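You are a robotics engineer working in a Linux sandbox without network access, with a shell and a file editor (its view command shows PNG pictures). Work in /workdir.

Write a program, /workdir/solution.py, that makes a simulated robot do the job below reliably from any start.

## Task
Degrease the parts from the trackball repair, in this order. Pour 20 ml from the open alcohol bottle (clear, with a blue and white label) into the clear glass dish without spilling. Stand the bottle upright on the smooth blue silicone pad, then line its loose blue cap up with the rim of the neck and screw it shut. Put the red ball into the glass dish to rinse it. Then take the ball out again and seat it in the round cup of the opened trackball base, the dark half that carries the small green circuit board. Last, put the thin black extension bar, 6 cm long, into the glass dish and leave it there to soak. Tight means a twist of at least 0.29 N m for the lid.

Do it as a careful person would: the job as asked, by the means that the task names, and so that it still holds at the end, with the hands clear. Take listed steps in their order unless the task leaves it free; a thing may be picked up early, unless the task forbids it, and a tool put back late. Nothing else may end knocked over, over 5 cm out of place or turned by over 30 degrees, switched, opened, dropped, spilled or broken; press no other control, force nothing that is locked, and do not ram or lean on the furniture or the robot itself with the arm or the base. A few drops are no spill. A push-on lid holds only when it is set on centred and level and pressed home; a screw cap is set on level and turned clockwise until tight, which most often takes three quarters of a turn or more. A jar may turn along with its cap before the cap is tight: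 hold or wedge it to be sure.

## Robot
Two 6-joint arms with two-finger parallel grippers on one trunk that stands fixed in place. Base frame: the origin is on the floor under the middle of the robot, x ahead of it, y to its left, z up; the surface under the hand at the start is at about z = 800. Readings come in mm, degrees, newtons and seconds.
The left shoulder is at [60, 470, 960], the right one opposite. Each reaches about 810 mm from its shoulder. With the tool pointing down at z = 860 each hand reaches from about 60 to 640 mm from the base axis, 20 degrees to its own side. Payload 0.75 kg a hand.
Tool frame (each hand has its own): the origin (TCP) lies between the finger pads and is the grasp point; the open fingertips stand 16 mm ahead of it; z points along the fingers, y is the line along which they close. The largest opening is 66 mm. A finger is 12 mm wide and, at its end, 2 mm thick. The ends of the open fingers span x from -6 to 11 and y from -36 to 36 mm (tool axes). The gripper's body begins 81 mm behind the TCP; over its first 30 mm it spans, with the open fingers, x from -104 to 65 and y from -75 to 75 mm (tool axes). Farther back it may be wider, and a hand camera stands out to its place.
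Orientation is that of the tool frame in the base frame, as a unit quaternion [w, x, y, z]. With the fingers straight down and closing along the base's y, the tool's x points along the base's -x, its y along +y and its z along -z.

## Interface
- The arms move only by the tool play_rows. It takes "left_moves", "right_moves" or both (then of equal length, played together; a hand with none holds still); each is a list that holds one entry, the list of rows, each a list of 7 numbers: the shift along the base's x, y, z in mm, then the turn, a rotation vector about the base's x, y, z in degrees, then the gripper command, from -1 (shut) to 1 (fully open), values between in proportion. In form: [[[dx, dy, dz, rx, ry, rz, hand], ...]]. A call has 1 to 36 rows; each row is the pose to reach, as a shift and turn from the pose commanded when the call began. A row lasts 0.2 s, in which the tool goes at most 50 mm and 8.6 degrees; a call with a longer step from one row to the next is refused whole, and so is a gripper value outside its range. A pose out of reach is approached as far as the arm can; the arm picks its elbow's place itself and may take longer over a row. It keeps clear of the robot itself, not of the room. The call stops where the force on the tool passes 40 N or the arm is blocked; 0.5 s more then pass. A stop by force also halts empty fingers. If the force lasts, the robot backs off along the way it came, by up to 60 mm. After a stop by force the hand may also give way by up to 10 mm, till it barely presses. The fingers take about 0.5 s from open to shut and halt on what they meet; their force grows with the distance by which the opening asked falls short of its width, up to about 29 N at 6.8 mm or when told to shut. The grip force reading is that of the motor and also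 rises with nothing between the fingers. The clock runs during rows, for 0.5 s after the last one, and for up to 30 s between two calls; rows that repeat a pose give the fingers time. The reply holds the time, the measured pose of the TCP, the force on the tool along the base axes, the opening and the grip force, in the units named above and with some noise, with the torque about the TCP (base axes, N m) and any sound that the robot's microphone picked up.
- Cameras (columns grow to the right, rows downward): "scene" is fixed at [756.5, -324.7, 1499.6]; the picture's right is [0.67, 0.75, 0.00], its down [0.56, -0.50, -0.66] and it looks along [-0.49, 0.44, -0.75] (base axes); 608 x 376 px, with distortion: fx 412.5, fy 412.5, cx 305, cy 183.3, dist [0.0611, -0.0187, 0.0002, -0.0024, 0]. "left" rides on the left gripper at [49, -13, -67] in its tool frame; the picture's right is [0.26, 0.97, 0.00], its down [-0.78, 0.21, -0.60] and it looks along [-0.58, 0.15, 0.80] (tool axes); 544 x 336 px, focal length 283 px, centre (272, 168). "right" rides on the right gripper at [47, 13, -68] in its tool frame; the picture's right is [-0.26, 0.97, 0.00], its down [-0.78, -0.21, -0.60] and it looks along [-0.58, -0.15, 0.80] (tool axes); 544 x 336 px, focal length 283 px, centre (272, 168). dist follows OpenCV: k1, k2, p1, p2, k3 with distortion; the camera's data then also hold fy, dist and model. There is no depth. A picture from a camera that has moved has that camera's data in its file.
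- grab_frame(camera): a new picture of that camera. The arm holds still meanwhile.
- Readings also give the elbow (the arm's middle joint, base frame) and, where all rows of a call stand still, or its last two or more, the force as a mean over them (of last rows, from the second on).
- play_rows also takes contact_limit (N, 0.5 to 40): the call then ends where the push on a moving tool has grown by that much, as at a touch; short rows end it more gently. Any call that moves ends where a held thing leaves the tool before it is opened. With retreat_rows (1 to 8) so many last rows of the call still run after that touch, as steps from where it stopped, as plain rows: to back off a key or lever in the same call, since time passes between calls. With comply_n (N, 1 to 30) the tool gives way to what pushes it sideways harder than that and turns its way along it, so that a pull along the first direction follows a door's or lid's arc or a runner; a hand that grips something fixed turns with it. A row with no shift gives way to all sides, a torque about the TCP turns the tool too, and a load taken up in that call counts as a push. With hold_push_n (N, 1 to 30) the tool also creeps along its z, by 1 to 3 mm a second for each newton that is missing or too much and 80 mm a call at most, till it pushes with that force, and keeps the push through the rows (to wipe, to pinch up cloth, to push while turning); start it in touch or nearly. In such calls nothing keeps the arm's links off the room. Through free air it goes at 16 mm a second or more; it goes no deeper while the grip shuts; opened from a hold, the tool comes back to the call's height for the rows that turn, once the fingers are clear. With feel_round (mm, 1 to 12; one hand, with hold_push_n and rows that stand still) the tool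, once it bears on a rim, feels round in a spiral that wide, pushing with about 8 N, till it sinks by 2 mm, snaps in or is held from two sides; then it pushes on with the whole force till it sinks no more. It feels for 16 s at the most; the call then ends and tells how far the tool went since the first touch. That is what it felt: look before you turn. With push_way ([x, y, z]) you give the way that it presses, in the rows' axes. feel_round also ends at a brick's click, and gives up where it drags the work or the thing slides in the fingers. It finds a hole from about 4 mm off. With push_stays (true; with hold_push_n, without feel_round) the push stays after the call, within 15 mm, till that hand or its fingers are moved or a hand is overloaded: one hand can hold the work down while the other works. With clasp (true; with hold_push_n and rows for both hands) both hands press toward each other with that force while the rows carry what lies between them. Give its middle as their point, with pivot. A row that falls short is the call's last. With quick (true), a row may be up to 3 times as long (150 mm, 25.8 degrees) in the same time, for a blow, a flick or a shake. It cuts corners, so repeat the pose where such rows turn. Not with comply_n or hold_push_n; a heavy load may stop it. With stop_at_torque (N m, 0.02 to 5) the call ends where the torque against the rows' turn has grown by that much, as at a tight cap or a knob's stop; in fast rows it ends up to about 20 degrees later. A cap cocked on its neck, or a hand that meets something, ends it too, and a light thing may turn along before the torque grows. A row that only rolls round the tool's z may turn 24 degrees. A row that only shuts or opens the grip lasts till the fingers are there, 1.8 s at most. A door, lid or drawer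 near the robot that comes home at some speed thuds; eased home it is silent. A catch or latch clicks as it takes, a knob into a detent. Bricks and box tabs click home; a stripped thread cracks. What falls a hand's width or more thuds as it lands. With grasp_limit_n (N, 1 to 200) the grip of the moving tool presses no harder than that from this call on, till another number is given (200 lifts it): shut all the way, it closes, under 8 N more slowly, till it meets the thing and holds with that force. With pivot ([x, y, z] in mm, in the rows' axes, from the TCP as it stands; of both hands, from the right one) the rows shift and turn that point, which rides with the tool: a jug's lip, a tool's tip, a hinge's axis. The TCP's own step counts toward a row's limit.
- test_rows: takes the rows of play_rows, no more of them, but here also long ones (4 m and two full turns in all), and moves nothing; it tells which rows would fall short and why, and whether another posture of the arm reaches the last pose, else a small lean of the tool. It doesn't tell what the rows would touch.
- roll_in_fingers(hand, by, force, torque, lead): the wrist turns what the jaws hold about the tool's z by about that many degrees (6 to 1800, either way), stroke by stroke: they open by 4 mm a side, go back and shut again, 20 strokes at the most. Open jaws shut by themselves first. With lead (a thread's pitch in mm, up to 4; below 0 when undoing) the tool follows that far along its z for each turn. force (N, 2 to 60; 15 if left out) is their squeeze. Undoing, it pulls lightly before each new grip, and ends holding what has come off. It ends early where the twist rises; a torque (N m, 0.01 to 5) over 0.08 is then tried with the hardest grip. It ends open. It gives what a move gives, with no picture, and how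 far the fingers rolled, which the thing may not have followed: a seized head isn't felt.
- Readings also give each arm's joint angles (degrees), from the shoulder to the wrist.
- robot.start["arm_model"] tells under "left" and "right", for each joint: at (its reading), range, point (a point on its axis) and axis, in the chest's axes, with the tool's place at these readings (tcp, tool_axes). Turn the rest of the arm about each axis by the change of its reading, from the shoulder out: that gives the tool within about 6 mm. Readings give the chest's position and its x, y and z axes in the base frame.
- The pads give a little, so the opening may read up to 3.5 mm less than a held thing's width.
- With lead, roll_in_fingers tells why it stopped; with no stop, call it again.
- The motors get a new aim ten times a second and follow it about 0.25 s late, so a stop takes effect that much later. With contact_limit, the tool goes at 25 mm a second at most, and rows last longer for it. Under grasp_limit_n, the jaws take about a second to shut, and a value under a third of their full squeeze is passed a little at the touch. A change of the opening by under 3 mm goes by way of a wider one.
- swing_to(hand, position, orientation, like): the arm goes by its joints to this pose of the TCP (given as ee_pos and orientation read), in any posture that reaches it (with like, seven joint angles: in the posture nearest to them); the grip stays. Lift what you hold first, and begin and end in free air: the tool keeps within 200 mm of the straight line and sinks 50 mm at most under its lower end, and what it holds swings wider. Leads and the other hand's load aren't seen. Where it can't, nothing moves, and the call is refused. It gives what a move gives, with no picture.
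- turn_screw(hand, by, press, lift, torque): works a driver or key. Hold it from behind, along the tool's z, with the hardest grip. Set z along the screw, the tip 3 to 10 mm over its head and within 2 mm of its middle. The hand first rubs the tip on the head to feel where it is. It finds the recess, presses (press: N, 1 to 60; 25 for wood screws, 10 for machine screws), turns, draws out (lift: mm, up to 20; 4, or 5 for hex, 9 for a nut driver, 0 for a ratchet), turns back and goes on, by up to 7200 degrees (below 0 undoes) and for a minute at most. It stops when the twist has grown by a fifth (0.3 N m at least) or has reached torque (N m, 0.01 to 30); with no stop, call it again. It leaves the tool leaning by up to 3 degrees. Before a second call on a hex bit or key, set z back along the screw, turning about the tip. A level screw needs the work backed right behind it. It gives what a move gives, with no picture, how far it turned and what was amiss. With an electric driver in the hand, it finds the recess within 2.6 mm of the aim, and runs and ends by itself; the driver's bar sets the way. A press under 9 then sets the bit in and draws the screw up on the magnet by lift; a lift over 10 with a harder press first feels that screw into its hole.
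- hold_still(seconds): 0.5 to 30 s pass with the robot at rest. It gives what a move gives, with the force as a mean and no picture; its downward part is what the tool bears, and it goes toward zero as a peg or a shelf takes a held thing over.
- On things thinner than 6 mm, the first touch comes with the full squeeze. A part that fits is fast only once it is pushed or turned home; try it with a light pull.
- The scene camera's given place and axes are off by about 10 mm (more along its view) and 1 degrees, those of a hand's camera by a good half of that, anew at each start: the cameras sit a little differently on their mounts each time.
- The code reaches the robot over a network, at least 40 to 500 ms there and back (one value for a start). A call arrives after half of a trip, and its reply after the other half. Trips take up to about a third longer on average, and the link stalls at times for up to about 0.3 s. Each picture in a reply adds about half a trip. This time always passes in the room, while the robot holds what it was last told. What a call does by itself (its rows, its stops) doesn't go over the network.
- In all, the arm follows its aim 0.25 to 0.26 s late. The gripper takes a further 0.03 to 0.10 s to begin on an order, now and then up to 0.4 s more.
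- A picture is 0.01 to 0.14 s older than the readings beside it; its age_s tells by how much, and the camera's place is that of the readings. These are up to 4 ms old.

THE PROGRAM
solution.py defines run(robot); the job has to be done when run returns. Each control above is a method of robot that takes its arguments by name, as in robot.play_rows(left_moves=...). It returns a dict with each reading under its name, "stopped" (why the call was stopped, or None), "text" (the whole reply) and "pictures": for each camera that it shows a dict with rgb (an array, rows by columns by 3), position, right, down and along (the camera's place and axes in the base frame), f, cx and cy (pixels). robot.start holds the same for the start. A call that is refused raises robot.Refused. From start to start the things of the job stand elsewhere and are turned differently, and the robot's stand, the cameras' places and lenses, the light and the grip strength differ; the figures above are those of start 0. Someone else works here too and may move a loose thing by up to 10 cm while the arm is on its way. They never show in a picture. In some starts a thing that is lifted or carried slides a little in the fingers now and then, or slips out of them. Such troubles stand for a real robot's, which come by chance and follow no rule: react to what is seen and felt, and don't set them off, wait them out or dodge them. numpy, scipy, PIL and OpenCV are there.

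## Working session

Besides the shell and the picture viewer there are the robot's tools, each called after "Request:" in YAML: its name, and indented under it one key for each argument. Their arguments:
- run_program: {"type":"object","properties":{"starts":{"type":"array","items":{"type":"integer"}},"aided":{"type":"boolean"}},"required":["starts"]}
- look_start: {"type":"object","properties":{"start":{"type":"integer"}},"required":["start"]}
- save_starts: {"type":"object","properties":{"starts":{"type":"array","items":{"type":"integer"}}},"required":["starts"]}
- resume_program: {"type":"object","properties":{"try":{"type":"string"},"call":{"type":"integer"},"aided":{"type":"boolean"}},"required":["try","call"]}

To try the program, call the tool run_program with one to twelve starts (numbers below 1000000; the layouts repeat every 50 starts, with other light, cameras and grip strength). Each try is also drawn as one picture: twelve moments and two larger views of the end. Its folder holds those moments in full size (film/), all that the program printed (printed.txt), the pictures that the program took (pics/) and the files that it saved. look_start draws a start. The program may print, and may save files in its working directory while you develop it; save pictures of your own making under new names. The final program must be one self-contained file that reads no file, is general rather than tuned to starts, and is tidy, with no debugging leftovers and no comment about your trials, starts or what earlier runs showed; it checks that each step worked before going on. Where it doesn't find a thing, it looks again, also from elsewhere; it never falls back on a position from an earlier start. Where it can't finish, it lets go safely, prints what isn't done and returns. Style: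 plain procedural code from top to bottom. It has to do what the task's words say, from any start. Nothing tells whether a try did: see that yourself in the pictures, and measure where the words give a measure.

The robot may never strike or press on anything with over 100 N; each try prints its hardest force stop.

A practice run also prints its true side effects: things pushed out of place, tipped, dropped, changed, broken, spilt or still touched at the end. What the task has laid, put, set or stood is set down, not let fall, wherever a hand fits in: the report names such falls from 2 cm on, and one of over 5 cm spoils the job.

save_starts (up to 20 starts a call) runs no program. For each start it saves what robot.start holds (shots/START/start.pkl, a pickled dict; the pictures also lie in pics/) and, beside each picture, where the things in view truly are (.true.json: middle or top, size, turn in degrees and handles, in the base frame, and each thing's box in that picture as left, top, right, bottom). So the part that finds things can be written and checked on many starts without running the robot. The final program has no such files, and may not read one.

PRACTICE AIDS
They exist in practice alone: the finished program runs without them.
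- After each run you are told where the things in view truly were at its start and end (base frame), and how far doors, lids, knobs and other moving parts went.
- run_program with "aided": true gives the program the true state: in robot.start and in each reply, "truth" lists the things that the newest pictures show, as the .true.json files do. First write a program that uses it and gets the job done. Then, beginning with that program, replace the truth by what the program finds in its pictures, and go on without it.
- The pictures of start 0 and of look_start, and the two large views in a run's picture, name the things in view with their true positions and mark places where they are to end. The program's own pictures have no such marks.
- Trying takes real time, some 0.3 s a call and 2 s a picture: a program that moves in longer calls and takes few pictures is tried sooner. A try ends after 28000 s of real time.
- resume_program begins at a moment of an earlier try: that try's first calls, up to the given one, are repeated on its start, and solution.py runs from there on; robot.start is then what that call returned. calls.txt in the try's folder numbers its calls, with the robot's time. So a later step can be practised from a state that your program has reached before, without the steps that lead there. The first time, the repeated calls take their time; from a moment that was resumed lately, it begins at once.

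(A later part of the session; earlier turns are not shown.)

```bash
cd /workdir && cat src/p2_camera.py src/p3_things.py
```

```text
# ---------------------------------------------------------------- the cameras

TABLE = 800.0
MAT = TABLE + 3
BENCH = (np.array([190.0, -420]), np.array([760.0, 420]))
# A calibration holds 6 joint offsets, a shift of the arm's foot, and the camera's shift and turn.
FIT_SPREAD = np.array([0.8, 0.4, 0.5, 2.5, 2, 2] + [2.5] * 3 + [6.0] * 3 + [0.4] * 3)
SCENE_SPREAD = np.array([1.0] * 9 + [12.0] * 3 + [1.0] * 3)


def box(xs, ys, zs):
    return np.array([[x, y, z] for x in xs for y in ys for z in zs], float)


def camera_pose(view, fit):
    place, axes = view["given"]
    if view["camera"] == "scene":
        return place + fit[9:12], turn(fit[12:]) @ axes
    mount, mount_axes = state["mount"][view["camera"]]
    place, axes, _ = linkage(view["camera"], view["joints"][view["camera"]] + fit[:6])
    return place + fit[6:9] + axes @ (mount + fit[9:12]), axes @ turn(fit[12:]) @ mount_axes


def project(view, points):
    """The pixels at which points appear; those behind the camera land far outside the picture."""
    local = (points - view["place"]) @ view["axes"]
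    depth = np.maximum(local[..., 2], 1e-3)
    x, y = local[..., 0] / depth, local[..., 1] / depth
    if view["distortion"] is not None:
        k1, k2, p1, p2, k3 = view["distortion"]
        r2 = np.minimum(x * x + y * y, 1.5)
        gain = 1 + r2 * (k1 + r2 * (k2 + r2 * k3))
        x, y = x * gain + 2 * p1 * x * y + p2 * (r2 + 2 * x * x), y * gain + 2 * p2 * x * y + p1 * (r2 + 2 * y * y)
    return np.clip(np.stack([x, y], -1) * view["focal"] + view["centre"], -2e4, 2e4)


def sample(image, pixels):
    flat = pixels.reshape(len(pixels), -1, 2).astype(np.float32)
    return cv2.remap(image, flat, None, cv2.INTER_LINEAR).reshape(pixels.shape[:-1] + image.shape[2:])


def hand_parts(opening):
    """Convex point clouds in tool axes that cover the two fingers, the body with the camera, and its rear block."""
    tip, root = box((-7, 7), (0, 4), [17]), box((-33, 33), (0, 38), [-62])
    finger = np.linspace(tip, root, 12).reshape(-1, 3) + [0, opening / 2, 0]
    return [finger, finger * [1, -1, 1], box((-35, 65), (-60, 60), (-62, -210)), box((-112, 0), (-25, 25), (-85, -140))]


def robot_parts(view, sides):
    """Point clouds whose hulls cover the fingers, hands and arms that a view may show."""
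    parts = []
    for side in sides:
        fit = state["fit"][side]
        q = view["joints"][side] + fit[:6]
        place, axes, _ = linkage(side, q)
        shapes = hand_parts(view["gaps"][side])
        if side == view["camera"]:
            shapes = shapes[:2]
        else:
            elbow = SHOULDER[side] + about_z(q[0]) @ about_y(q[1]) @ UPPER_ARM
            for end in (SHOULDER[side], place - HAND * axes[:, 2]):
                parts.append((np.linspace(elbow, end, 6)[:, None] + box(*[(-32, 32)] * 3)).reshape(-1, 3))
        parts += [place + fit[6:9] + shape @ axes.T for shape in shapes]
    return parts


def mask_view(view, parts, margin=5):
    """Note which pixels of a view some convex parts leave free."""
    free = np.ones(view["rgb"].shape[:2], np.float32)
    for part in parts:
        ahead = part[(part - view["place"]) @ view["axes"][:, 2] > 5]
        if len(ahead) > 2:
            cv2.fillConvexPoly(free, cv2.convexHull(project(view, ahead).astype(np.int32)), 0)
    view["free"] = cv2.erode(free, np.ones((margin, margin)), borderValue=0)
    return view


def place_view(view, margin=5):
    """Give a view its calibrated pose, and mask the robot in it."""
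    view["place"], view["axes"] = camera_pose(view, state["fit"][view["camera"]])
    return mask_view(view, robot_parts(view, SIDES), margin)


def make_view(camera, picture):
    place = np.array(picture["position"], float)
    axes = Rotation.from_matrix(np.array([picture["right"], picture["down"], picture["along"]], float).T).as_matrix()
    joints = {side: read_joints(side) for side in SIDES}
    if camera in SIDES:
        tool, tool_axes = read_pose(camera)
        mount, mount_axes = state["mount"].setdefault(camera, (tool_axes.T @ (place - tool), tool_axes.T @ axes))
        tool_axes = axes @ mount_axes.T
        joints[camera] = joints_near(camera, place - tool_axes @ mount, tool_axes, joints[camera])
    return place_view({
        "camera": camera, "rgb": np.array(picture["rgb"], np.float32), "given": (place, axes), "joints": joints,
        "gaps": {side: gap(side) for side in SIDES}, "distortion": picture.get("dist"),
        "focal": np.array([picture["f"], picture.get("fy", picture["f"])]),
        "centre": np.array([picture["cx"], picture["cy"]]) - 0.5})


def look(camera):
    return make_view(camera, order("grab_frame", camera=camera)["pictures"][camera])


def plane(area, z, step):
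    """A grid of points over a level area (low corner, high corner); rows run along x."""
    x, y = np.meshgrid(np.arange(area[0][0], area[1][0], step), np.arange(area[0][1], area[1][1], step), indexing="ij")
    return np.stack([x, y, np.full(x.shape, z)], -1)


def blur(image, sigma):
    return cv2.GaussianBlur(image.astype(np.float32), (0, 0), sigma)


def bench_grain(view, points, step):
    """The grain of the bench as seen from above, and masks of the bare table and of the green mat."""
    pixels = project(view, points)
    rgb = sample(blur(view["rgb"], 0.5 * step), pixels)
    soft = blur(rgb, 1.5)
    shown = (sample(view["free"], pixels) > 0.99) & (unit(view["place"] - points)[..., 2] > 0.4)
    grey = np.ptp(soft, axis=2) < 0.25 * (soft.max(2) + 15)
    green = (soft.argmax(2) == 1) & ~grey
    masks = [cv2.erode(np.float32(shown & kind), np.ones((5, 5))) for kind in (grey, green)]
    flat, shade = sum(masks), np.log(rgb.mean(2) + 10)

    def smooth(image, sigma):
        return blur(image * flat, sigma) / (blur(flat, sigma) + 1e-4)

    grain = smooth(shade, 1.1) - smooth(shade, 7)
    return np.tanh(flat * grain / np.sqrt(smooth(grain**2, 8) + 5e-4) / 2), masks


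def peak(scores):
    """The highest score, and its row and column to a fraction of a cell; None if it is no clear peak."""
    i, j = np.unravel_index(scores.argmax(), scores.shape)
    c = scores[i - 1:i + 2, j - 1:j + 2]
    if c.shape != (3, 3):
        return None
    mixed = (c[2, 2] + c[0, 0] - c[2, 0] - c[0, 2]) / 4
    curve = np.array([[c[2, 1] + c[0, 1] - 2 * c[1, 1], mixed], [mixed, c[1, 2] + c[1, 0] - 2 * c[1, 1]]])
    if np.linalg.eigvalsh(curve)[1] > -0.012:
        return None
    return c[1, 1], np.array([i, j]) - np.linalg.solve(curve, [(c[2, 1] - c[0, 1]) / 2, (c[1, 2] - c[1, 0]) / 2])


def match_grain(views, step, reach, half=13):
    """Spots of the bench that two views share: rows of (view, view, height, ray in one, ray in the other).

    The mat's grid repeats every 10 mm, so it counts only in a search narrower than that.
    """
    points = plane((BENCH[0] - reach * step, BENCH[1]), TABLE + 1, step)
    wide = half + reach
    lattice = np.zeros(points.shape[:2], bool)
    lattice[wide:-wide:half + 3, wide:-wide:half + 3] = True
    grains, heights = [], []
    for view in views:
        grain, masks = bench_grain(view, points, step)
        table, mat = (lattice & (cv2.blur(mask, (2 * half + 1, 2 * half + 1)) > 0.93) for mask in masks)
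        grains.append(grain)
        heights.append(np.float32(table * TABLE + mat * MAT * (reach * step <= 5)))
    matches = []
    for a in range(len(views)):
        for b in range(a):
            shared = np.argwhere((heights[a] > 0) & (heights[a] == heights[b]))
            for i, j in shared[::len(shared) // 60 + 1]:
                best = peak(cv2.matchTemplate(grains[b][i - wide:i + wide + 1, j - wide:j + wide + 1],
                                              grains[a][i - half:i + half + 1, j - half:j + half + 1],
                                              cv2.TM_CCOEFF_NORMED))
                if best and best[0] > 0.65:
                    twin = points[i, j] + np.r_[(best[1] - reach) * step, 0]
                    matches.append(np.r_[a, b, heights[a][i, j], (points[i, j] - views[a]["place"]) @ views[a]["axes"],
                                         (twin - views[b]["place"]) @ views[b]["axes"]])
    return np.array(matches).reshape(-1, 9)


def calibrate(views):
    """Fit the arms' and cameras' errors so that all views agree on the table's grain.

    Returns, for each hand, how many of its views are borne out by others.
    """
    cameras = SIDES + ("scene",)
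    spread = np.array([FIT_SPREAD, FIT_SPREAD, SCENE_SPREAD])

    def misses(scaled):
        fits = dict(zip(cameras, scaled.reshape(3, -1) * spread))
        places, axes = map(np.array, zip(*(camera_pose(view, fits[view["camera"]]) for view in views)))
        spots = []
        for k in (0, 1):
            rays = np.einsum("nij,nj->ni", axes[pairs[:, k]], matches[:, 3 + 3 * k:6 + 3 * k])
            origins = places[pairs[:, k]]
            spots.append(origins[:, :2] + rays[:, :2] * (matches[:, 2:3] - origins[:, 2:]) / rays[:, 2:])
        return spots[0] - spots[1]

    scaled = (np.array([state["fit"][camera] for camera in cameras]) / spread).ravel()
    for step, reach, margin, tolerances in ((2.0, 36, 41, (30, 10, 4, 2)), (1.5, 10, 15, (4, 2, 1)), (1.0, 5, 9, (1, 0.7))):
        matches = match_grain([place_view(view, margin if view["camera"] in SIDES else 9) for view in views], step, reach)
        pairs = matches[:, :2].astype(int)
        for tolerance in tolerances:
            weight = 0.5 / np.hypot(tolerance, length(misses(scaled)))[:, None]
            scaled = least_squares(lambda x: np.r_[(misses(x) * weight).ravel(), x], scaled, max_nfev=5).x
        state["fit"] = dict(zip(cameras, scaled.reshape(3, -1) * spread))
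    agreed = np.bincount(pairs[length(misses(scaled)) < 1.5].ravel(), minlength=len(views))
    for view in views:
        place_view(view)
    return {side: sum(n > 20 for n, view in zip(agreed, views) if view["camera"] == side) for side in SIDES}


# ---------------------------------------------------------------- the things

# A colour is the least of some mixes of log red, green and blue, and counts between two bounds.
BLUE, RED = ([[0, -1, 1], [-1, 1, 0]], 0.04, 1), ([[1, -1.5, 0.5]], 0.12, 0.5)
NOT_GREEN, LIGHT, DARK = ([[1, -1, 0]], -0.36, -0.12), ([[0.3] * 3], 0, 9), ([[-0.3] * 3], -9, 0)
BLACK = ([[8, -8, 0], [0, -0.5, 0]], -2.8, -1.6)
BOTTLE_HEIGHT, BOTTLE_RADIUS, NECK_RADIUS = 108.0, 22.2, 11.1
BAND = (56.3, 65.7)
DISH_HEIGHT, DISH_RADIUS = 21.3, 41.5
CAP_HEIGHT, CAP_RADIUS = 16.0, 14.0
BALL_RADIUS, BAR_RADIUS = 17.0, 3.7
CUP_FLOOR = 4.0


def circle(radius, z, angles=np.arange(0, 360, 10.0)):
    angles = np.radians(angles)
    return np.stack([radius * np.cos(angles), radius * np.sin(angles), np.full(len(angles), z)], -1)


def spaced(corners, count, spans=None):
    """Evenly spaced points along a chain of corners."""
    run = np.r_[0, np.cumsum(length(np.diff(corners, axis=0)) if spans is None else spans)]
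    stops = (np.arange(count) + 0.5) / count * run[-1]
    return np.stack([np.interp(stops, run, part) for part in np.transpose(corners)], -1)


def outline(points, eye, count=48):
    """The outline of a convex solid as seen from eye, running anticlockwise."""
    ahead = unit(points.mean(0) - eye)
    right = unit(np.cross(ahead, [0.01, 0.02, 1]))
    seen = (points - eye) @ np.array([right, np.cross(right, ahead), ahead]).T
    hull = cv2.convexHull((1000 * seen[:, :2] / seen[:, 2:]).astype(np.float32), returnPoints=False)[:, 0]
    loop = points[np.r_[hull, hull[0]]]
    return spaced(loop, count, length(np.cross(np.diff(loop, axis=0), ahead)))


def flanks(curve, inset, outset):
    """Points inside and outside a level curve that runs anticlockwise."""
    inward = np.cross(UP, unit(np.gradient(curve, axis=0)))
    return curve + inset * inward, curve - outset * inward


# Each thing's origin is under its middle; that of the trackball base is under its cup.
BALL = np.vstack([circle(BALL_RADIUS * np.sin(a), BALL_RADIUS * (1 - np.cos(a))) for a in np.linspace(0, np.pi, 19)])
CAP = np.vstack([circle(CAP_RADIUS, 0), circle(CAP_RADIUS, CAP_HEIGHT)])
COLLAR = np.vstack([circle(14, 91), circle(14, 92.6)])
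HEEL = np.vstack([circle(18.5, 0), circle(20.8, 1.5), circle(21.7, 4), circle(21.7, 14)])
PAD = box((-60, 60), (-75, 75), (0, 3))
BAR = np.vstack([circle(r, k * z) for r, z in ((BAR_RADIUS, 24), (2.8, 30)) for k in (-1, 1)]) @ about_y(90) + BAR_RADIUS * UP
BASE = spaced(np.c_[[38, 30, 21, 18, 10.5, -8.5, -18.5, -23.5, -24, -22, -17.5, -5, -1.5, 0, -2, -2, 0, 5, 10, 23, 33, 46, 60],
                    [44, 49, 51.5, 50, 36, 21.5, 11, 0.5, -6.5, -13, -20.5, -30.5, -35.5, -44, -55, -68, -74, -79, -82,
                     -83, -80, -70, -54], np.full(23, 5)], 60)
SOLIDS = {"bottle": np.vstack([circle(BOTTLE_RADIUS if z < 80 else CAP_RADIUS, z) for z in range(0, 116, 19)]),
          "dish": circle(DISH_RADIUS, DISH_HEIGHT), "pad": PAD, "cap": CAP, "ball": BALL, "base": BASE + 5 * UP, "bar": BAR}
MIDDLE = {"bottle": 58.0, "dish": 10.0, "pad": 3.0, "cap": CAP_HEIGHT / 2, "ball": BALL_RADIUS, "base": 5.0,
          "bar": BAR_RADIUS, "neck": 100.0}
FOOT = {"bottle": TABLE + 1.5, "dish": TABLE, "pad": TABLE, "cap": TABLE, "ball": TABLE + 5, "base": MAT, "bar": MAT}
YAWS = {"pad": range(0, 180, 6), "base": range(0, 360, 6), "bar": range(0, 180, 5)}
# Pairs of points with more of a colour at the first than at the second.
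PATTERNS = {
    "bottle": [(BLUE, circle(22, 61), circle(22, 46)), (BLUE, circle(22, 61), circle(22, 73)),
               (BLUE, circle(13, 92), circle(19, 92))],
    "dish": [(LIGHT, circle(DISH_RADIUS, DISH_HEIGHT), circle(r, DISH_HEIGHT)) for r in (36.5, 46.5)],
    "pad": [(BLUE, *flanks(outline(PAD, 1000 * UP), 6, 6))],
    "cap": [(BLUE, circle(9, 14), circle(24, 10))],
    "ball": [(RED, circle(11, 20), circle(28, 20))],
    "base": [(NOT_GREEN, *flanks(BASE, 4, 4)), (LIGHT, circle(42, 11, np.arange(-10, 70, 5)), circle(14, 14)[:32:2])]}


def tube_sides(eye, radius, heights):
    flank = np.degrees(np.arccos(min(radius / length(eye[:2]), 0.9)))
    return [(foot + heights[:, None] * UP, None) for foot in circle(radius, 0, heading_of(eye) + np.array([-flank, flank]))]


def edges_of(name, eye):
    """The curves that a thing shows to an eye, each with the colour on its left (None: any edge)."""
    if name == "bottle":
        arc = heading_of(eye) + np.linspace(-62, 62, 14)
        heel = outline(HEEL, eye, 70)
        heel = np.roll(heel, -heel[:, 2].argmax(), 0)
        return [(outline(COLLAR, eye, 30), BLUE), (circle(NECK_RADIUS, BOTTLE_HEIGHT)[::2], None),
                (heel[heel[:, 2] < 13.5], None),
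                (circle(BOTTLE_RADIUS, BAND[0], arc), BLUE), (circle(BOTTLE_RADIUS, BAND[1], arc[::-1]), BLUE),
                *tube_sides(eye, BOTTLE_RADIUS, np.linspace(17, 65, 22)),
                *tube_sides(eye, NECK_RADIUS, np.linspace(96, 107, 8))]
    if name == "neck":
        return [(outline(COLLAR, eye, 60), BLUE), (circle(NECK_RADIUS - 0.4, BOTTLE_HEIGHT), None)]
    if name == "dish":
        return [(circle(DISH_RADIUS + 1.6, DISH_HEIGHT), LIGHT), (circle(DISH_RADIUS - 1.6, DISH_HEIGHT), DARK)]
    if name == "base":
        inner, outer = flanks(BASE, 0.5, 0.5)
        return [(BASE[((outer - inner) * unit(eye - BASE)).sum(1) > -0.35], NOT_GREEN)]
    return [(outline(SOLIDS[name], eye, 64), {"pad": BLUE, "cap": BLUE, "ball": RED, "bar": BLACK}[name])]


def tint(rgb, colour):
    mixes, low, high = colour
    return np.float32(np.clip((np.log(rgb + 10) @ np.transpose(mixes)).min(-1), low, high))


def contrasts(view, pairs, yaws, area, foot, step):
    """For each turn and each place in an area, how well pairs of points match and what share of them shows."""
    colour, *ends = pairs
    rim = 110 // step
    grain = 0.4 * step * view["focal"][0] / (view["place"][2] - TABLE + 60)
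    image = tint(blur(view["rgb"], grain), colour)
    layers, totals = [], []
    for points in ends:
        pixels = project(view, plane((area[0] - rim * step, area[1] + rim * step), foot + points[:, 2].mean(), step))
        layers.append(np.where(sample(view["free"], pixels) > 0.99, sample(image, pixels), np.nan))
    for yaw in yaws:
        inner, outer = (np.array([layer[i:i - 2 * rim, j:j - 2 * rim]
                                  for i, j, _ in np.int32(points @ about_z(-yaw) / step + rim + 0.5)])
                        for layer, points in zip(layers, ends))
        steps = np.tanh((inner - outer) / 0.1)
        totals.append([np.nansum(steps, 0), np.isfinite(steps).sum(0)])
    return np.float32(totals).swapaxes(0, 1) / len(ends[0])


def bar_likeness(view, yaws, area):
    """Like contrasts, mm by mm: how well the picture, with its glints taken out, correlates with a dark bar."""
    def mean(image, kernel):
        return cv2.filter2D(image * free, -1, kernel / window.sum())[50:-50, 50:-50]

    pixels = project(view, plane((area[0] - 50, area[1] + 50), MAT + 3, 1.0))
    free = np.float32(sample(view["free"], pixels) > 0.99)
    glint = cv2.getStructuringElement(cv2.MORPH_ELLIPSE, (5, 5))
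    dark = cv2.morphologyEx(sample(view["rgb"], pixels), cv2.MORPH_OPEN, glint)[..., 1] / -70
    totals = []
    for yaw in yaws:
        x, y, _ = np.moveaxis(abs(plane(([-45, -45], [46, 46]), 0, 1) @ about_z(yaw)), -1, 0)
        window = np.float32((x < 38) & (y < 11))
        shape = blur((x < 29) & (y < 3.9), 1) * window
        shown = mean(free, window) + 1e-3
        level = mean(dark, window) / shown
        spread = np.sqrt(np.maximum(mean(dark**2, window) / shown - level**2, 0.002)) * shape[window > 0].std()
        totals.append([(shown > 0.8) * (mean(dark, shape) - level * mean(free, shape)) / spread, shown])
    return np.float32(totals).swapaxes(0, 1)


def search(views, name, area, count=3):
    """The poses in an area at which the views best match a thing's looks, with their scores."""
    yaws = YAWS.get(name, [0])
    if name == "bar":
        step = 1
        matched, shown = sum(bar_likeness(view, yaws, area) for view in views)
    else:
        step = 4 if name in YAWS and area is BENCH else 2
        matched, shown = sum(contrasts(view, pairs, yaws, area, FOOT[name], step)
                             for view in views for pairs in PATTERNS[name]) / len(PATTERNS[name])
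    scores = matched / np.maximum(shown, np.sqrt(len(views)))
    best, wide = [], max(12, 24 // step)
    for _ in range(count):
        k, i, j = np.unravel_index(scores.argmax(), scores.shape)
        best.append((scores[k, i, j], (at_height(area[0] + [i * step, j * step], FOOT[name]), about_z(yaws[k]))))
        scores[:, max(i - wide, 0):i + wide + 1, max(j - wide, 0):j + wide + 1] = -1
    return best


def find_edge(view, points, colour, reach):
    """Search across a curve for a step with more of a colour on its left (None: any step).

    Returns the pixel normals, where the step lies along them, how clear it is (0 to 1), and what shows.
    """
    pixels = project(view, points)
    normals = unit(np.gradient(pixels, axis=0) + 1e-9)[:, ::-1] * [-1, 1]
    reach = np.clip(reach * view["focal"][0] / length(points.mean(0) - view["place"]), 1.5, 40)
    steps = np.arange(-reach - 3, reach + 3.1, 0.5)
    lines = pixels[:, None] + steps[:, None] * normals[:, None]
    rgb = sample(view["rgb"], lines)
    change = 3.5 * length(gaussian_filter1d(rgb, 1.8, axis=1, order=1))
    if colour is not None:
        change *= np.clip(-70 * gaussian_filter1d(tint(rgb, colour), 3, axis=1, order=1), 0, 1)
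    free = sample(view["free"], lines) > 0.99
    best = np.argmax(np.where(free & (abs(steps) <= reach), change * (1 - 0.5 * (steps / reach)**2), -1)[:, 1:-1], 1) + 1
    rows = np.arange(len(points))
    before, top, after = (change[rows, best + k] for k in (-1, 0, 1))
    offsets = steps[best] + np.clip(0.25 * (after - before) / np.maximum(2 * top - before - after, 1e-6), -0.3, 0.3)
    clear = np.clip((top / (rgb.mean((1, 2)) + 30) - 0.04) / 0.08, 0, 1) * (top >= np.maximum(before, after))
    return normals, (pixels * normals).sum(1) + offsets, clear * free[rows, best], free[:, len(steps) // 2]


def fit_pose(view, name, pose, spread, frame=np.eye(3), reaches=(6, 3, 1.5, 1.5)):
    """Move a thing's pose, within a spread of shift and turn in a frame, until its edges lie on those seen.

    Returns the pose, the share of the visible coloured edges that were found, and the share that was visible.
    The glossy ball looks smaller against a bright ground, so the size of its outline is left free.
    """
    def moved(x):
        axes = turn(frame @ (x[3:6] * spread[3:])) @ pose[1]
        return pose[0] + frame @ (x[:3] * spread[:3]) + MIDDLE[name] * (pose[1] - axes)[:, 2], axes

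    def placing(x):
        place, axes = moved(x)
        growth = 0.1 * x[6] * (name == "ball")
        return lambda points: place + (points + growth * (points - MIDDLE[name] * UP)) @ axes.T

    def misses(x):
        placed = placing(x)
        return np.concatenate([(project(view, placed(points)) * normals).sum(1) - target
                               for points, _, normals, target, _, _ in found])

    x = np.zeros(7)
    for reach in reaches:
        place, axes = moved(x)
        found = [(points, colour, *find_edge(view, placing(x)(points), colour, reach))
                 for points, colour in edges_of(name, (view["place"] - place) @ axes)]
        clear, shown = (np.concatenate([curve[k] for curve in found]) for k in (4, 5))
        for tolerance in (reach, reach / 2):
            weight = clear / np.hypot(tolerance, misses(x))
            x = least_squares(lambda y: np.r_[misses(y) * weight, y], x, max_nfev=4).x
    telling = shown & np.concatenate([np.full(len(curve[0]), curve[1] is not None) for curve in found])
    return moved(x), clear[telling & (abs(misses(x)) < 2.5)].sum() / max(telling.sum(), 1), shown.mean()
```

```bash
cd /workdir && cat src/p4_hands.py
```

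```text
# ---------------------------------------------------------------- looking and grasping

# Poses (place, yaw, lean, roll) of the right hand, mirrored for the left, that turn every joint over the table.
SURVEY = [((260, -250, 1080), 30, -10, 0), ((280, -130, 985), 15, 25, 0), ((390, -60, 985), -60, 0, 0),
          ((430, -60, 985), 50, 10, 0), ((450, -20, 985), 50, 35, -130), ((430, -170, 1000), 160, 0, 0),
          ((300, -130, 1040), 90, -10, 0), ((340, -220, 980), 95, 35, 0), ((470, -150, 980), 40, 45, 140)]
LEAST_SCORE = {"bottle": 0.15, "dish": 0.6, "pad": 0.6, "cap": 0.7, "ball": 0.6, "base": 0.76, "bar": 0.74}
LEAST_SUPPORT = {"bottle": 0.22, "dish": 0.35, "pad": 0.25, "cap": 0.22, "ball": 0.3, "base": 0.3, "bar": 0.23}
GRIP_WIDTH = {"bottle": 2 * BOTTLE_RADIUS, "cap": 2 * CAP_RADIUS, "ball": 2 * BALL_RADIUS, "bar": 2 * BAR_RADIUS}
GRIP_OPENING = {"bottle": OPENING, "cap": 46, "ball": 43, "bar": 24}
COMFORT = 24.0
CARRY_HEIGHT = TABLE + 62


def place_of(name):
    return state["things"][name][0]


def grip_point(name, pose=None):
    place, axes = pose or state["things"][name]
    return place + MIDDLE[name] * axes[:, 2]


def obstacles(but):
    """Points on the known things that stand up from the bench."""
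    return np.vstack([place + SOLIDS[name] @ axes.T for name, (place, axes) in state["things"].items()
                      if name not in ("pad", "bar", *but)])


def best_plan(plans, opening=OPENING, but=(), enough=COMFORT):
    """Of plans (side, poses, ...) the first with enough room in the joints and round the hand, else the best."""
    parts = hand_parts(opening)
    faces = [ConvexHull(part).equations for part in parts]
    points = obstacles(but)

    def room(side, place, axes):
        local = (points - place) @ axes
        clear = min((local @ face[:, :3].T + face[:, 3]).max(1).min() for face in faces)
        above = place[2] + (np.vstack(parts[2:]) @ axes[2]).min() - MAT
        return min(joint_room(side, place, axes), 2 * clear, 4 * above)

    best, most = None, 0
    for plan in plans:
        least = enough
        for pose in plan[1]:
            least = min(least, room(plan[0], *pose))
            if least <= most:
                break
        if least > most:
            best, most = plan, least
        if most == enough:
            break
    return best, most


def choose(plans, opening=OPENING, but=(), enough=COMFORT):
    plan, _ = best_plan(plans, opening, but, enough)
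    if plan is None:
        raise Trouble("no hand can get there")
    return plan


def aiming(side, target, axes, distance):
    """The tool pose with these axes that puts a target in the middle of the hand's picture."""
    mount, mount_axes = state["mount"][side]
    return target - axes @ (mount + distance * mount_axes[:, 2]), axes


def vantages(name, place, sides):
    """Plans that look down on a place from travelling height: at a slant for the bottle, else steeply."""
    target = at_height(place, TABLE + MIDDLE[name])
    for side in sides:
        steep = [(0, lean, k * 145 * np.sign(SHOULDER[side][1])) for lean in (30, 45, 60, 72) for k in (-1, 1)]
        slanted = [(swing, lean, 0) for lean in (5, 20) for swing in (0, 50, -50)]
        for swing, lean, roll in slanted if name == "bottle" else steep + slanted:
            axes = facing(bearing(side, target) + swing, lean, roll)
            near, far = (aiming(side, target, axes, distance)[0][2] for distance in (0, 1))
            yield side, [aiming(side, target, axes, (TRAVEL_HEIGHT - near) / (far - near))]


def spot(name, view, near):
    """Look for a thing round a place in one view, and note its pose if it is there."""
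    found = []
    for score, pose in search([view], name, (near[:2] - 140, near[:2] + 140), 6):
        if score > LEAST_SCORE[name]:
            pose, support, shown = fit_pose(view, name, pose, [8, 8, 1, 0, 0, 8])
            if support > LEAST_SUPPORT[name] + 0.04 and shown > 0.75:
                found.append((score + support - apart(pose[0], near) / 1000, pose))
    if found:
        state["things"][name] = max(found, key=lambda entry: entry[0])[1]
    return bool(found)


def guesses(name):
    """Where to look for a thing: where it was last seen, where the scene camera suggests, then all over."""
    if name in state["things"]:
        yield place_of(name)
    for side in SIDES:
        park(side)
    yield from (pose[0] for _, pose in search([look("scene")], name, BENCH))
    yield from (np.array([x, y, TABLE]) for x in (330.0, 560) for y in (-280, -90, 90, 280))


def locate(name, side="right"):
    """Find a thing with a hand's camera, by choice that of the given side."""
    for guess in guesses(name):
        plans = list(vantages(name, guess, (side, OTHER[side])))
        for _ in range(2):
            plan, _ = best_plan(plans)
            if plan:
                hand, (pose,) = plan
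                park(OTHER[hand])
                travel(hand, *pose)
                set_opening(hand, OPENING)
                if spot(name, look(hand), guess):
                    return place_of(name)
                plans = [other for other in plans if length(other[1][0][0] - pose[0]) > 90]
    raise Trouble("the %s is nowhere to be seen" % name)


def survey():
    """Calibrate the arms and cameras on the table's grain, and note roughly where the things are."""
    views = [make_view(camera, picture) for camera, picture in state["robot"].start["pictures"].items()]
    for side in SIDES:
        restate_aim(side)
    for side, mirror in (("left", -1), ("right", 1)):
        park(OTHER[side])
        for place, yaw, lean, roll in SURVEY:
            travel(side, np.array(place, float) * [1, mirror, 1], facing(mirror * yaw, lean, mirror * roll))
            views.append(look(side))
    park("right")
    views.append(look("scene"))
    if min(calibrate(views).values()) < 7:
        raise Trouble("the cameras' pictures do not agree")
    overviews = [view for view in views if view["place"][2] > TABLE + 280]
    for name in PATTERNS:
        state["things"][name] = search(overviews, name, BENCH)[0][1]


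def confirm(view, name):
    """Refine a thing's pose from close by, and return how far that moved its grip point."""
    before = grip_point(name)
    loads = [held_pose(side)[0] + SOLIDS[held["name"]] @ held_pose(side)[1].T for side, held in state["held"].items()]
    mask_view(view, robot_parts(view, SIDES) + loads)
    pose, support, shown = fit_pose(view, name, state["things"][name], [3, 3, 3 if name == "ball" else 0.5, 0, 0, 3])
    if support < LEAST_SUPPORT[name] or shown < 0.15:
        raise Trouble("the %s is no longer where it was" % name)
    state["things"][name] = pose
    return grip_point(name) - before


def grips(side, name):
    return 0.75 * GRIP_WIDTH[name] - 1.5 < gap(side) < GRIP_WIDTH[name] + 2.5


def approach(place, axes):
    """The pose from which the fingers advance on a grasp."""
    return place - 50 * axes[:, 2] + 14 * UP, axes


def grasp(side, name, place, axes):
    """Close the fingers on a thing, having made sure on the way in that it is still there."""
    if OTHER[side] not in state["held"]:
        park(OTHER[side])
    set_opening(side, GRIP_OPENING[name])
    travel(side, *approach(place, axes))
    place = place + confirm(look(side), name)
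    move(side, [(place - 24 * axes[:, 2] + 4 * UP if name == "bottle" else place - 12 * axes[:, 2] + 14 * UP, axes)], 10)
    place = place + confirm(look(side), name)
    move(side, [(place, axes)], 6, free=name != "bar")
    if name == "bar":
        set_opening(side, GRIP_WIDTH[name] + 5)
        move(side, [(place, axes)], free=False)
    else:
        settle(side, place, axes, 3)
    set_opening(side, 0)
    if not grips(side, name):
        raise Trouble("the fingers missed the %s" % name)
    thing, thing_axes = state["things"][name]
    place, axes = tool_pose(side)
    centred = thing - axes[:, 1] * ((grip_point(name) - place) @ axes[:, 1])
    state["held"][side] = {"name": name, "from": (grip_point(name), axes)}
    note_hold(side, (centred, thing_axes))


def held_pose(side):
    place, axes = tool_pose(side)
    offset, relative = state["held"][side]["pose"]
    return place + axes @ offset, axes @ relative


def note_hold(side, pose):
    place, axes = tool_pose(side)
    state["held"][side]["pose"] = (pose[0] - place) @ axes, axes.T @ pose[1]


def check_hold(side):
    """Make sure that a thing is still in the fingers, and see how it sits there now. Returns how far it has slid."""
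    name = state["held"][side]["name"]
    if not grips(side, name):
        raise Trouble("the %s slipped out of the fingers" % name)
    view, (place, thing_axes), axes = look(side), held_pose(side), tool_pose(side)[1]
    lengthwise = np.outer([-18, -27, 18], thing_axes[:, 0 if name == "bar" else 2])
    fits = []
    for slide in [np.zeros(3), *circle(10, 0)[::6] @ axes.T[[0, 2, 1]], *lengthwise]:
        fits.append(fit_pose(view, name, (place + slide, thing_axes), [5, 1.5, 5, 0.7, 8, 0.7], axes, (7, 4, 2, 1.5)))
        if fits[-1][1] > 0.4:
            break
    pose, support, _ = max(fits, key=lambda fit: fit[1])
    if support < LEAST_SUPPORT[name]:
        raise Trouble("the %s does not sit in the fingers as it should" % name)
    note_hold(side, pose)
    return length(grip_point(name, pose) - grip_point(name, (place, thing_axes)))


def holding_at(side, point, axes):
    """The tool pose with these axes that brings the held thing's grip point to a point."""
    held = state["held"][side]
    return point - axes @ grip_point(held["name"], held["pose"]), axes


def carry(side, point, axes):
    """Take the held thing to a point, low over the bench if nothing is in the way."""
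    pose = holding_at(side, point, axes)
    fit = state["fit"][side]
    low = [(p + fit[6:9], r) for p, r, _ in (linkage(side, q + fit[:6]) for q in route(side, *pose, CARRY_HEIGHT, 20))]
    _, room = best_plan([(side, [(p, r) for p, r in low if p[2] > CARRY_HEIGHT - 10])], gap(side), [state["held"][side]["name"]])
    travel(side, *pose, CARRY_HEIGHT if room > 5 else TRAVEL_HEIGHT, 20)


def set_down(side, point, axes):
    """Lower the held thing from just above a point until it rests there."""
    check_hold(side)
    move(side, [holding_at(side, point + 10 * UP, axes)], 8)
    settle(side, *holding_at(side, point + 7 * UP, axes))
    move(side, [holding_at(side, point - UP, axes)], 4, free=False)


def release(side):
    """Stop pressing on a thing that has been set down, and open the fingers."""
    move(side, [tool_pose(side)], free=False)
    name, pose = state["held"][side]["name"], held_pose(side)
    state["things"][name] = grip_point(name, pose) - MIDDLE[name] * UP, about_z(heading_of(pose[1][:, 0]))
    del state["held"][side]
    set_opening(side, GRIP_OPENING[name] if name != "bar" else 2 * GRIP_WIDTH[name])


def lift(side, height):
    place, axes = tool_pose(side)
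    for _ in range(4):
        move(side, [(place + height * UP, axes)], 8)
        if tool_pose(side)[0][2] > place[2] + 0.8 * height:
            return
    raise Trouble("the %s hand does not rise" % side)


def draw_back(side):
    pose = approach(*tool_pose(side))
    lift(side, 16)
    move(side, [pose], 12)
```

```bash
cd /workdir && cat src/p5_pour.py src/p6_cap.py
```

```text
# ---------------------------------------------------------------- pouring

DOSE, SHORTFALL = 20.0, 2.5
DISH_FLOOR, DISH_BORE = 3.8, 39.5
BORE, BOTTLE_FLOOR = 21.0, 1.5
LIP_HEAD = 2.3  # how far the liquid stands over the lip when the flow has died down
WINDOW = 86.0  # the gap between the ends of the label
ROUND, LEVELS = np.arange(0, 360, 3.0), np.arange(28, 70, 0.2)


def within(angles, middle, half):
    return abs((angles - middle + 180) % 360 - 180) < half


def unrolled(view, heights):
    """The bottle's wall as a picture (rows are heights, columns go round), and which columns show."""
    foot = place_of("bottle")
    pixels = project(view, foot + np.array([circle(BOTTLE_RADIUS - 0.7, height, ROUND) for height in heights]))
    shown = within(ROUND, heading_of(view["place"] - foot), 60) & (sample(view["free"], pixels).min(0) > 0.99)
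    return sample(view["rgb"], pixels), shown


def window_votes(view):
    """For each direction round the bottle, how well a gap in the label there agrees with a view."""
    wall, shown = unrolled(view, np.linspace(BAND[0] + 3, BAND[1] - 3, 4))
    bare = np.where(np.median(tint(wall, BLUE), 0) < 0.17, 1, -1) * shown
    return np.array([bare[within(ROUND, middle, WINDOW / 2)].sum() for middle in ROUND])


def level_votes(view, window):
    """For each height, the signs of the liquid's rim: a straight bright line, or an edge with light above it."""
    wall, shown = unrolled(view, LEVELS)
    shown &= within(ROUND, window, WINDOW / 2 - 5)
    if shown.sum() < 7:
        return 0
    light = np.log(wall[:, shown].mean(2) + 10)
    edge, line = (gaussian_filter1d(light - light.mean(0), 2.5, axis=0, order=k) for k in (1, 2))
    return np.maximum(np.percentile(edge - 5 * line, 30, axis=1), 0) * min(shown.sum() / 14, 1)


def level_plans(target, headings):
    """Poses from which a hand's camera looks at the bottle's side, a little from above."""
    for heading in headings:
        eye = target + 165 * about_z(heading) @ about_y(-22)[:, 0]
        for lean, swing in ((34, 0), (24, 0), (50, 0), (50, 25), (50, -25)):
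            axes = facing(heading + 180 + swing, lean)
            for side in ("right", "left"):
                mount, mount_axes = state["mount"][side]
                x, y, z = (target - eye) @ axes @ mount_axes
                if abs(x) < 0.55 * z and -0.4 * z < y < 0.15 * z:
                    yield side, [(eye - axes @ mount, axes)], heading


def measure_fill():
    """How many ml the standing bottle holds, read through the gap in its label."""
    target = locate("bottle") + 50 * UP
    windows, levels, tried = np.zeros(len(ROUND)), np.zeros(len(LEVELS)), []
    for lead in (3.5, 3, 2.5, 2.2, 2, 1.8, 1.6):
        window = state.get("window", bearing("right", target) + 180)
        headings = sorted(window + np.array([0, 20, -20, 35, -35, 50, -50, 58, -58, 66, -66, 75, -75]),
                          key=lambda heading: within(np.array(tried), heading, 12).sum())
        side, (pose,), heading = choose(level_plans(target, headings))
        park(OTHER[side])
        set_opening(side, OPENING)
        travel(side, *pose)
        view = look(side)
        confirm(view, "bottle")
        tried.append(heading)
        windows += window_votes(view)
        state["window"] = ROUND[windows.argmax()]
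        levels += level_votes(view, state["window"])
        level = LEVELS[levels.argmax()]
        if levels.max() > max(0.006, lead * levels[abs(LEVELS - level) > 3].max()):
            return np.pi * BORE**2 * (level - BOTTLE_FLOOR) / 1000
    raise Trouble("the level in the bottle cannot be read")


def tilt_that_leaves(volume):
    """The tilt at which the bottle can hold no more than so many ml."""
    heights = np.arange(BOTTLE_FLOOR, BOTTLE_HEIGHT, 0.1)
    bores = np.interp(heights, [70, 75, 80, 90, 93], [BORE, 20, 17.5, 12, 10.2])
    tilts = np.radians(np.arange(92, 45, -0.25))[:, None]
    depths = ((BOTTLE_HEIGHT - heights) * np.cos(tilts) + LIP_HEAD) / np.sin(tilts) - bores[-1]
    wet = np.clip(depths / bores, -1, 1)
    volumes = (bores**2 * (np.arccos(-wet) + wet * np.sqrt(1 - wet**2))).sum(1) * 0.1 / 1000
    return np.interp(volume, volumes, np.degrees(tilts[:, 0]))


def take_bottle(lean):
    """Grasp the bottle from the side, by choice with the fingers at this lean, and lift it."""
    place = locate("bottle") + MIDDLE["bottle"] * UP
    poses = [(place, facing(bearing("right", place) + swing, lean))
             for lean in (lean, 55, 64, 72, 45) for swing in (30, 25, 35, 20, 45, 15, 55, 10, 65, -30, -45)]
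    _, (_, (place, axes)) = choose((("right", [approach(*pose), pose]) for pose in poses), but=["bottle"])
    state["things"]["bottle"] = place_of("bottle"), about_z(heading_of(axes[:, 2]))
    grasp("right", "bottle", place, axes)
    lift("right", 30)
    if check_hold("right") > 8:
        raise Trouble("the bottle slid in the fingers")


def tipping(mouth, heading, tilt, lifted=True):
    """The tool pose that tips the held bottle toward a heading, its mouth over a place, high enough to clear the dish."""
    axes = about_z(heading) @ about_y(tilt)
    height = TABLE + lifted * (28.5 + 13 * axes[2, 2]) + BOTTLE_HEIGHT * axes[2, 2] - BOTTLE_RADIUS * axes[2, 0]
    middle = at_height(mouth, height) - (BOTTLE_HEIGHT - MIDDLE["bottle"]) * axes[:, 2]
    return holding_at("right", middle, axes @ state["held"]["right"]["pose"][1].T)


def bottle_now():
    """The held bottle's mouth, heading and tilt."""
    foot, axes = held_pose("right")
    heading = heading_of(np.cross(axes[:, 1], UP))
    return foot + BOTTLE_HEIGHT * axes[:, 2], heading, np.degrees(np.arctan2(-axes[2, 0], axes[2, 2]))


def bottle_path(*stations):
    """Tool poses that take the held bottle through stations (mouth, heading, tilt)."""
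    return [tipping(*(a + (b - a) * share for a, b in zip(start, end)))
            for start, end in zip((bottle_now(), *stations), stations) for share in np.linspace(0, 1, 7)[1:]]


def pour_plans(dish):
    """The heading changes only while the bottle is tipped, when the wrist is well bent."""
    for swing in (0, 10, -10, 20, -20, 30, -30):
        heading = bearing("left", dish) + 90 + swing
        mouth = dish - 8 * about_z(heading)[:, 0]
        path = bottle_path((mouth, bottle_now()[1], 45), (mouth, heading, 55), (mouth, heading, 65))
        yield "right", path + [tipping(mouth, heading, 85)], mouth, heading


def stand_plans(middle, pulls):
    mouth, _, tilt = bottle_now()
    for pull in pulls:
        foot = middle + pull * unit(at_height(SHOULDER["right"] - middle, 0))
        for swing in (30, 25, 35, 20, 45, 15, 55, 10, 0):
            heading = bearing("right", foot) + swing
            path = bottle_path((mouth, heading, min(tilt, 45)), (foot, heading, 0))
            yield "right", path + [tipping(foot, heading, 0, lifted=False)], foot, heading


def stand_bottle(middle, pulls=(15, 30)):
    """Stand the held bottle on the bench, by one of the pulls nearer to the shoulder than a place."""
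    _, path, foot, heading = choose(stand_plans(middle, pulls), but=["bottle"])
    move("right", path[:-1], 15, 4)
    check_hold("right")
    state["window"] += heading - heading_of(state["held"]["right"]["from"][1][:, 2])
    set_down("right", foot + MIDDLE["bottle"] * UP, tipping(foot, heading, 0)[1])
    release("right")
    draw_back("right")


def watch_tilt():
    """See with both hands' cameras how the bottle really lies; the view from the side counts most."""
    check_hold("right")
    held, tool_axes = held_pose("right"), tool_pose("right")[1]
    seen, _, _ = fit_pose(look("left"), "bottle", held, [3, 1, 3, 0.3, 4, 0.3], tool_axes, (6, 3, 1.5, 1))
    if length(turn_between(seen[1], held[1])) > 4:
        raise Trouble("the cameras disagree on the bottle's tilt")
    axes = turn(0.25 * turn_between(seen[1], held[1])) @ seen[1]
    note_hold("right", (grip_point("bottle", seen) - MIDDLE["bottle"] * axes[:, 2], axes))
    return bottle_now()[2]


def dish_fill(dish):
    """How many ml the left camera sees in the dish, by the dark line on its far wall; 0 if there is no such line."""
    view, heights = look("left"), np.arange(4.5, 11.5, 0.1)
    arc = heading_of(dish - view["place"]) + np.arange(-50, 51, 2.0)
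    wall = sample(view["rgb"], project(view, dish + np.array([circle(DISH_BORE, height, arc) for height in heights])))
    levels = heights[gaussian_filter1d(np.log(wall.mean(2) + 10), 4, axis=0, order=1).argmin(0)]
    level = np.median(levels)
    return np.pi * DISH_BORE**2 * (level - DISH_FLOOR) / 1000 * (np.mean(abs(levels - level) < 0.6) > 0.45)


def fills_to(dish, volume, seconds):
    """Watch the dish for a while. True as soon as two pictures in a row show about so many ml in it."""
    end = state["reading"]["time_s"] + seconds
    while dish_fill(dish) < volume or dish_fill(dish) < volume - 0.6:
        if state["reading"]["time_s"] > end:
            return False
        order("hold_still", seconds=0.5)
    return True


def tip_out(dish, poured, leeway):
    """Tip the held bottle until the dish shows the dose, but at most some leeway past the tilt that should give it."""
    _, path, mouth, heading = choose(pour_plans(dish), but=["bottle"])
    move("right", path[:-1], 15, 4)
    target = at_height(mouth - 45 * about_z(heading)[:, 0], TABLE + 55)
    _, (pose,) = choose((("left", [aiming("left", target, facing(heading - 90 + swing, lean), distance)])
                         for swing in (-22, -10, 0, 15) for distance in (215, 245, 275) for lean in (34, 42)), but=["bottle"])
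    travel("left", *pose)
    view = look("left")
    mouth = mouth + confirm(view, "dish")
    (dish, _), _, _ = fit_pose(view, "dish", state["things"]["dish"], [3, 3, 3, 0, 0, 0], reaches=(4, 2, 1.5))
    mark = DOSE - 0.5
    if poured > DOSE / 2:
        mark += np.clip(max(dish_fill(dish) for _ in range(3)) - poured, -1.5, 1.5)
    tilt = tilt_that_leaves(state["fill"] - DOSE)
    watch_tilt()
    for stage in (tilt - 9, tilt - 3.5):
        move("right", [tipping(mouth, heading, step) for step in np.linspace(bottle_now()[2], stage, 7)[1:]], 5, 0.6)
        watch_tilt()
    for stage in np.arange(tilt - 1.2, tilt + leeway, 0.45):
        move("right", [tipping(mouth, heading, stage)], 5, 0.6)
        if fills_to(dish, mark, 3):
            break
    move("right", [tipping(mouth, heading, 60)], 10, 3)
    park("left")


def pour():
    """Pour until the level in the bottle has sunk by the dose."""
    for leeway in (1.6, 2.5, 3.4, 4.3):
        fill = measure_fill()
        poured = state.setdefault("fill", fill) - fill
        if poured > DOSE - SHORTFALL:
            print("Poured %.1f ml." % poured)
            return
        pad, dish = locate("pad"), locate("dish")
        take_bottle(np.clip(apart(dish, SHOULDER["right"]) / 5 - 40, 57, 72))
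        tip_out(dish, poured, leeway)
        stand_bottle(at_height(pad, MAT))
    raise Trouble("too little comes out of the bottle")


def stand_on_pad():
    """Make sure that the bottle stands well within the pad."""
    for _ in range(3):
        pad = locate("pad")
        if apart(locate("bottle"), pad) < 37:
            return
        take_bottle(60)
        stand_bottle(at_height(pad, MAT))
    raise Trouble("the bottle does not stay on the pad")


# ---------------------------------------------------------------- the cap

CAP_DEPTH = 12.0  # how far the cap's middle is held ahead of the grasp point
CAP_SEAT = BOTTLE_HEIGHT - 10  # where its rim rests on the thread
THREAD_PITCH = 3.0
TIGHT = 0.29


def take_cap():
    locate("cap", "left")
    point = grip_point("cap")
    turns = [facing(bearing("left", point) + swing, lean, roll)
             for lean in (0, 8, 15, 22, 30, 38) for swing, roll in ((0, 0), (30, 0), (-30, 0), (70, 0), (-70, 0))]
    poses = [(point - CAP_DEPTH * axes[:, 2], axes) for axes in turns]
    _, (_, pose) = choose((("left", [approach(*pose), pose]) for pose in poses), GRIP_OPENING["cap"], ["cap"])
    grasp("left", "cap", *pose)
    lift("left", 15)
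    check_hold("left")


def steady_bottle():
    """Hold the standing bottle with nearly level fingers, which leaves room for the other hand above."""
    foot = place_of("bottle")
    turns = [facing(bearing("right", foot) + swing, 85) for swing in (25, 32, 18, 40, -25, -35, 50)]
    poses = [(foot + 67 * UP + 3 * axes[:, 2], axes) for axes in turns]
    _, (_, pose) = choose((("right", [approach(*pose), pose]) for pose in poses), but=["bottle", "cap"])
    grasp("right", "bottle", *pose)


def cap_over_neck(height):
    """The left hand's pose that holds the cap level on the bottle's axis, its rim at a height over the foot."""
    foot, axes = held_pose("right")
    relative = state["held"]["left"]["pose"][1]
    tool_axes = about_z(bearing("left", foot) + 15 - heading_of(np.cross(relative[1], UP))) @ relative.T
    return holding_at("left", foot + (height + MIDDLE["cap"]) * axes[:, 2], tool_axes)


def line_up():
    """See in one picture where the cap sits in the fingers and where the neck is below it."""
    check_hold("left")
    view = look("left")
    fingers = robot_parts(view, ["left"])
    (rim, axes), _, _ = fit_pose(mask_view(view, fingers), "cap", held_pose("left"), [3, 3, 3, 1, 5, 0], tool_pose("left")[1])
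    note_hold("left", (rim, axes))
    pose, support, _ = fit_pose(mask_view(view, fingers + [rim + CAP @ axes.T], 9), "neck",
                                (held_pose("right")[0], np.eye(3)), [3, 3, 0, 0, 0, 0], reaches=(4, 2, 1, 1))
    if support < 0.25:
        raise Trouble("the neck cannot be seen under the cap")
    note_hold("right", pose)


def set_cap_on():
    """Line the held cap up with the rim of the neck and lower it, circling if it rests on the rim."""
    travel("left", *cap_over_neck(BOTTLE_HEIGHT + 24), speed=20)
    for _ in range(4):
        move("left", [cap_over_neck(BOTTLE_HEIGHT + 16)], 6)
        line_up()
        for height in (11, 7, 3):
            move("left", [cap_over_neck(BOTTLE_HEIGHT + height)], 3)
        for radius in (0, 1.7, 3):
            place, axes = cap_over_neck(BOTTLE_HEIGHT - 3.5)
            ring = circle(radius, 0, np.arange(0, 390 * bool(radius), 30))
            move("left", [(place + step, axes) for step in ring] + [cap_over_neck(BOTTLE_HEIGHT - 6)], 3, free=False)
            if (held_pose("left")[0] - held_pose("right")[0])[2] < BOTTLE_HEIGHT - 3 and grips("left", "cap"):
                move("left", [cap_over_neck(CAP_SEAT - 1.5)], 3, free=False)
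            if (held_pose("left")[0] - held_pose("right")[0])[2] < BOTTLE_HEIGHT - 5.5:
                release("left")
                state["turned"] = 0
                return
        move("left", [cap_over_neck(BOTTLE_HEIGHT + 24)], 8)
    raise Trouble("the cap does not go onto the neck")


def twist():
    return state["reading"]["left_wrist_torque"][2]


def screw_stroke(middle):
    """Take a fresh grip on the cap and turn it clockwise as far as the wrist goes. True once it is tight."""
    def hand(angle, press=0.0):
        sunk = THREAD_PITCH * min(state.setdefault("turned", 0), 300) / 360
        return middle + (CAP_DEPTH - sunk - press) * UP, facing(bearing("left", middle) + 148 - angle)

    move("left", [(hand(0)[0], about_z(angle) @ facing(bearing("left", middle))) for angle in
                  np.linspace(-read_joints("left")[5], 158, 8)], 10, 8)
    settle("left", *hand(-8), 1.0)
    move("left", [hand(0)])
    idle = twist()
    set_opening("left", 0)
    if not grips("left", "cap"):
        raise Trouble("the cap is not on the neck")
    angle, firm = 0, 0
    while angle < 305 and twist() - idle < 1.65 * TIGHT and firm < 4:
        step = 3 if twist() - idle > 0.3 * TIGHT else 10
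        angle += step
        state["turned"] += step
        move("left", [hand(angle, 2.5)], 10, 8, free=False)
        firm = firm + 1 if twist() - idle > 1.2 * TIGHT else 0
    tight = twist() - idle > 1.2 * TIGHT
    move("left", [hand(angle - 1)], free=False)
    set_opening("left", GRIP_OPENING["cap"])
    return tight


def cap_on_bottle():
    """The cap's height over the bottle's foot and its tilt, if it is seen on the neck."""
    foot = locate("bottle")
    side, (pose,) = choose(("right", [aiming("right", foot + 90 * UP, facing(bearing("right", foot) + swing, lean), 175)])
                           for swing in (0, 20, -20) for lean in (25, 35))
    park("left")
    travel(side, *pose)
    view = look(side)
    confirm(view, "bottle")
    foot = place_of("bottle")
    if np.median(tint(sample(view["rgb"], project(view, foot + circle(7, BOTTLE_HEIGHT - 1))), BLUE)) < 0.15:
        return None
    (rim, axes), _, _ = fit_pose(view, "cap", (foot + CAP_SEAT * UP, np.eye(3)), [0.5, 0.5, 3, 4, 4, 0])
    return rim[2] - foot[2], np.degrees(np.arccos(min(axes[2, 2], 1)))


def screw_cap():
    if cap_on_bottle() is None:
        take_cap()
        waiting = place_of("bottle") + 130 * unit(at_height(SHOULDER["left"] - place_of("bottle"), 0))
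        travel("left", at_height(waiting, TRAVEL_HEIGHT), tool_pose("left")[1], speed=20)
    steady_bottle()
    if "left" in state["held"]:
        set_cap_on()
    foot, axes = held_pose("right")
    middle = foot + (CAP_SEAT + MIDDLE["cap"]) * axes[:, 2]
    if apart(tool_pose("left")[0], middle) > 30:
        set_opening("left", GRIP_OPENING["cap"])
        travel("left", middle + 40 * UP, facing(bearing("left", middle)))
    if not any(screw_stroke(middle) for _ in range(3)):
        raise Trouble("the cap does not tighten")
    state["things"].pop("cap", None)
    park("left")
    release("right")
    draw_back("right")
    seat = cap_on_bottle()
    if seat is None or seat[0] > CAP_SEAT + 1.5 or seat[1] > 7:
        raise Trouble("the cap does not sit square on the neck")
```

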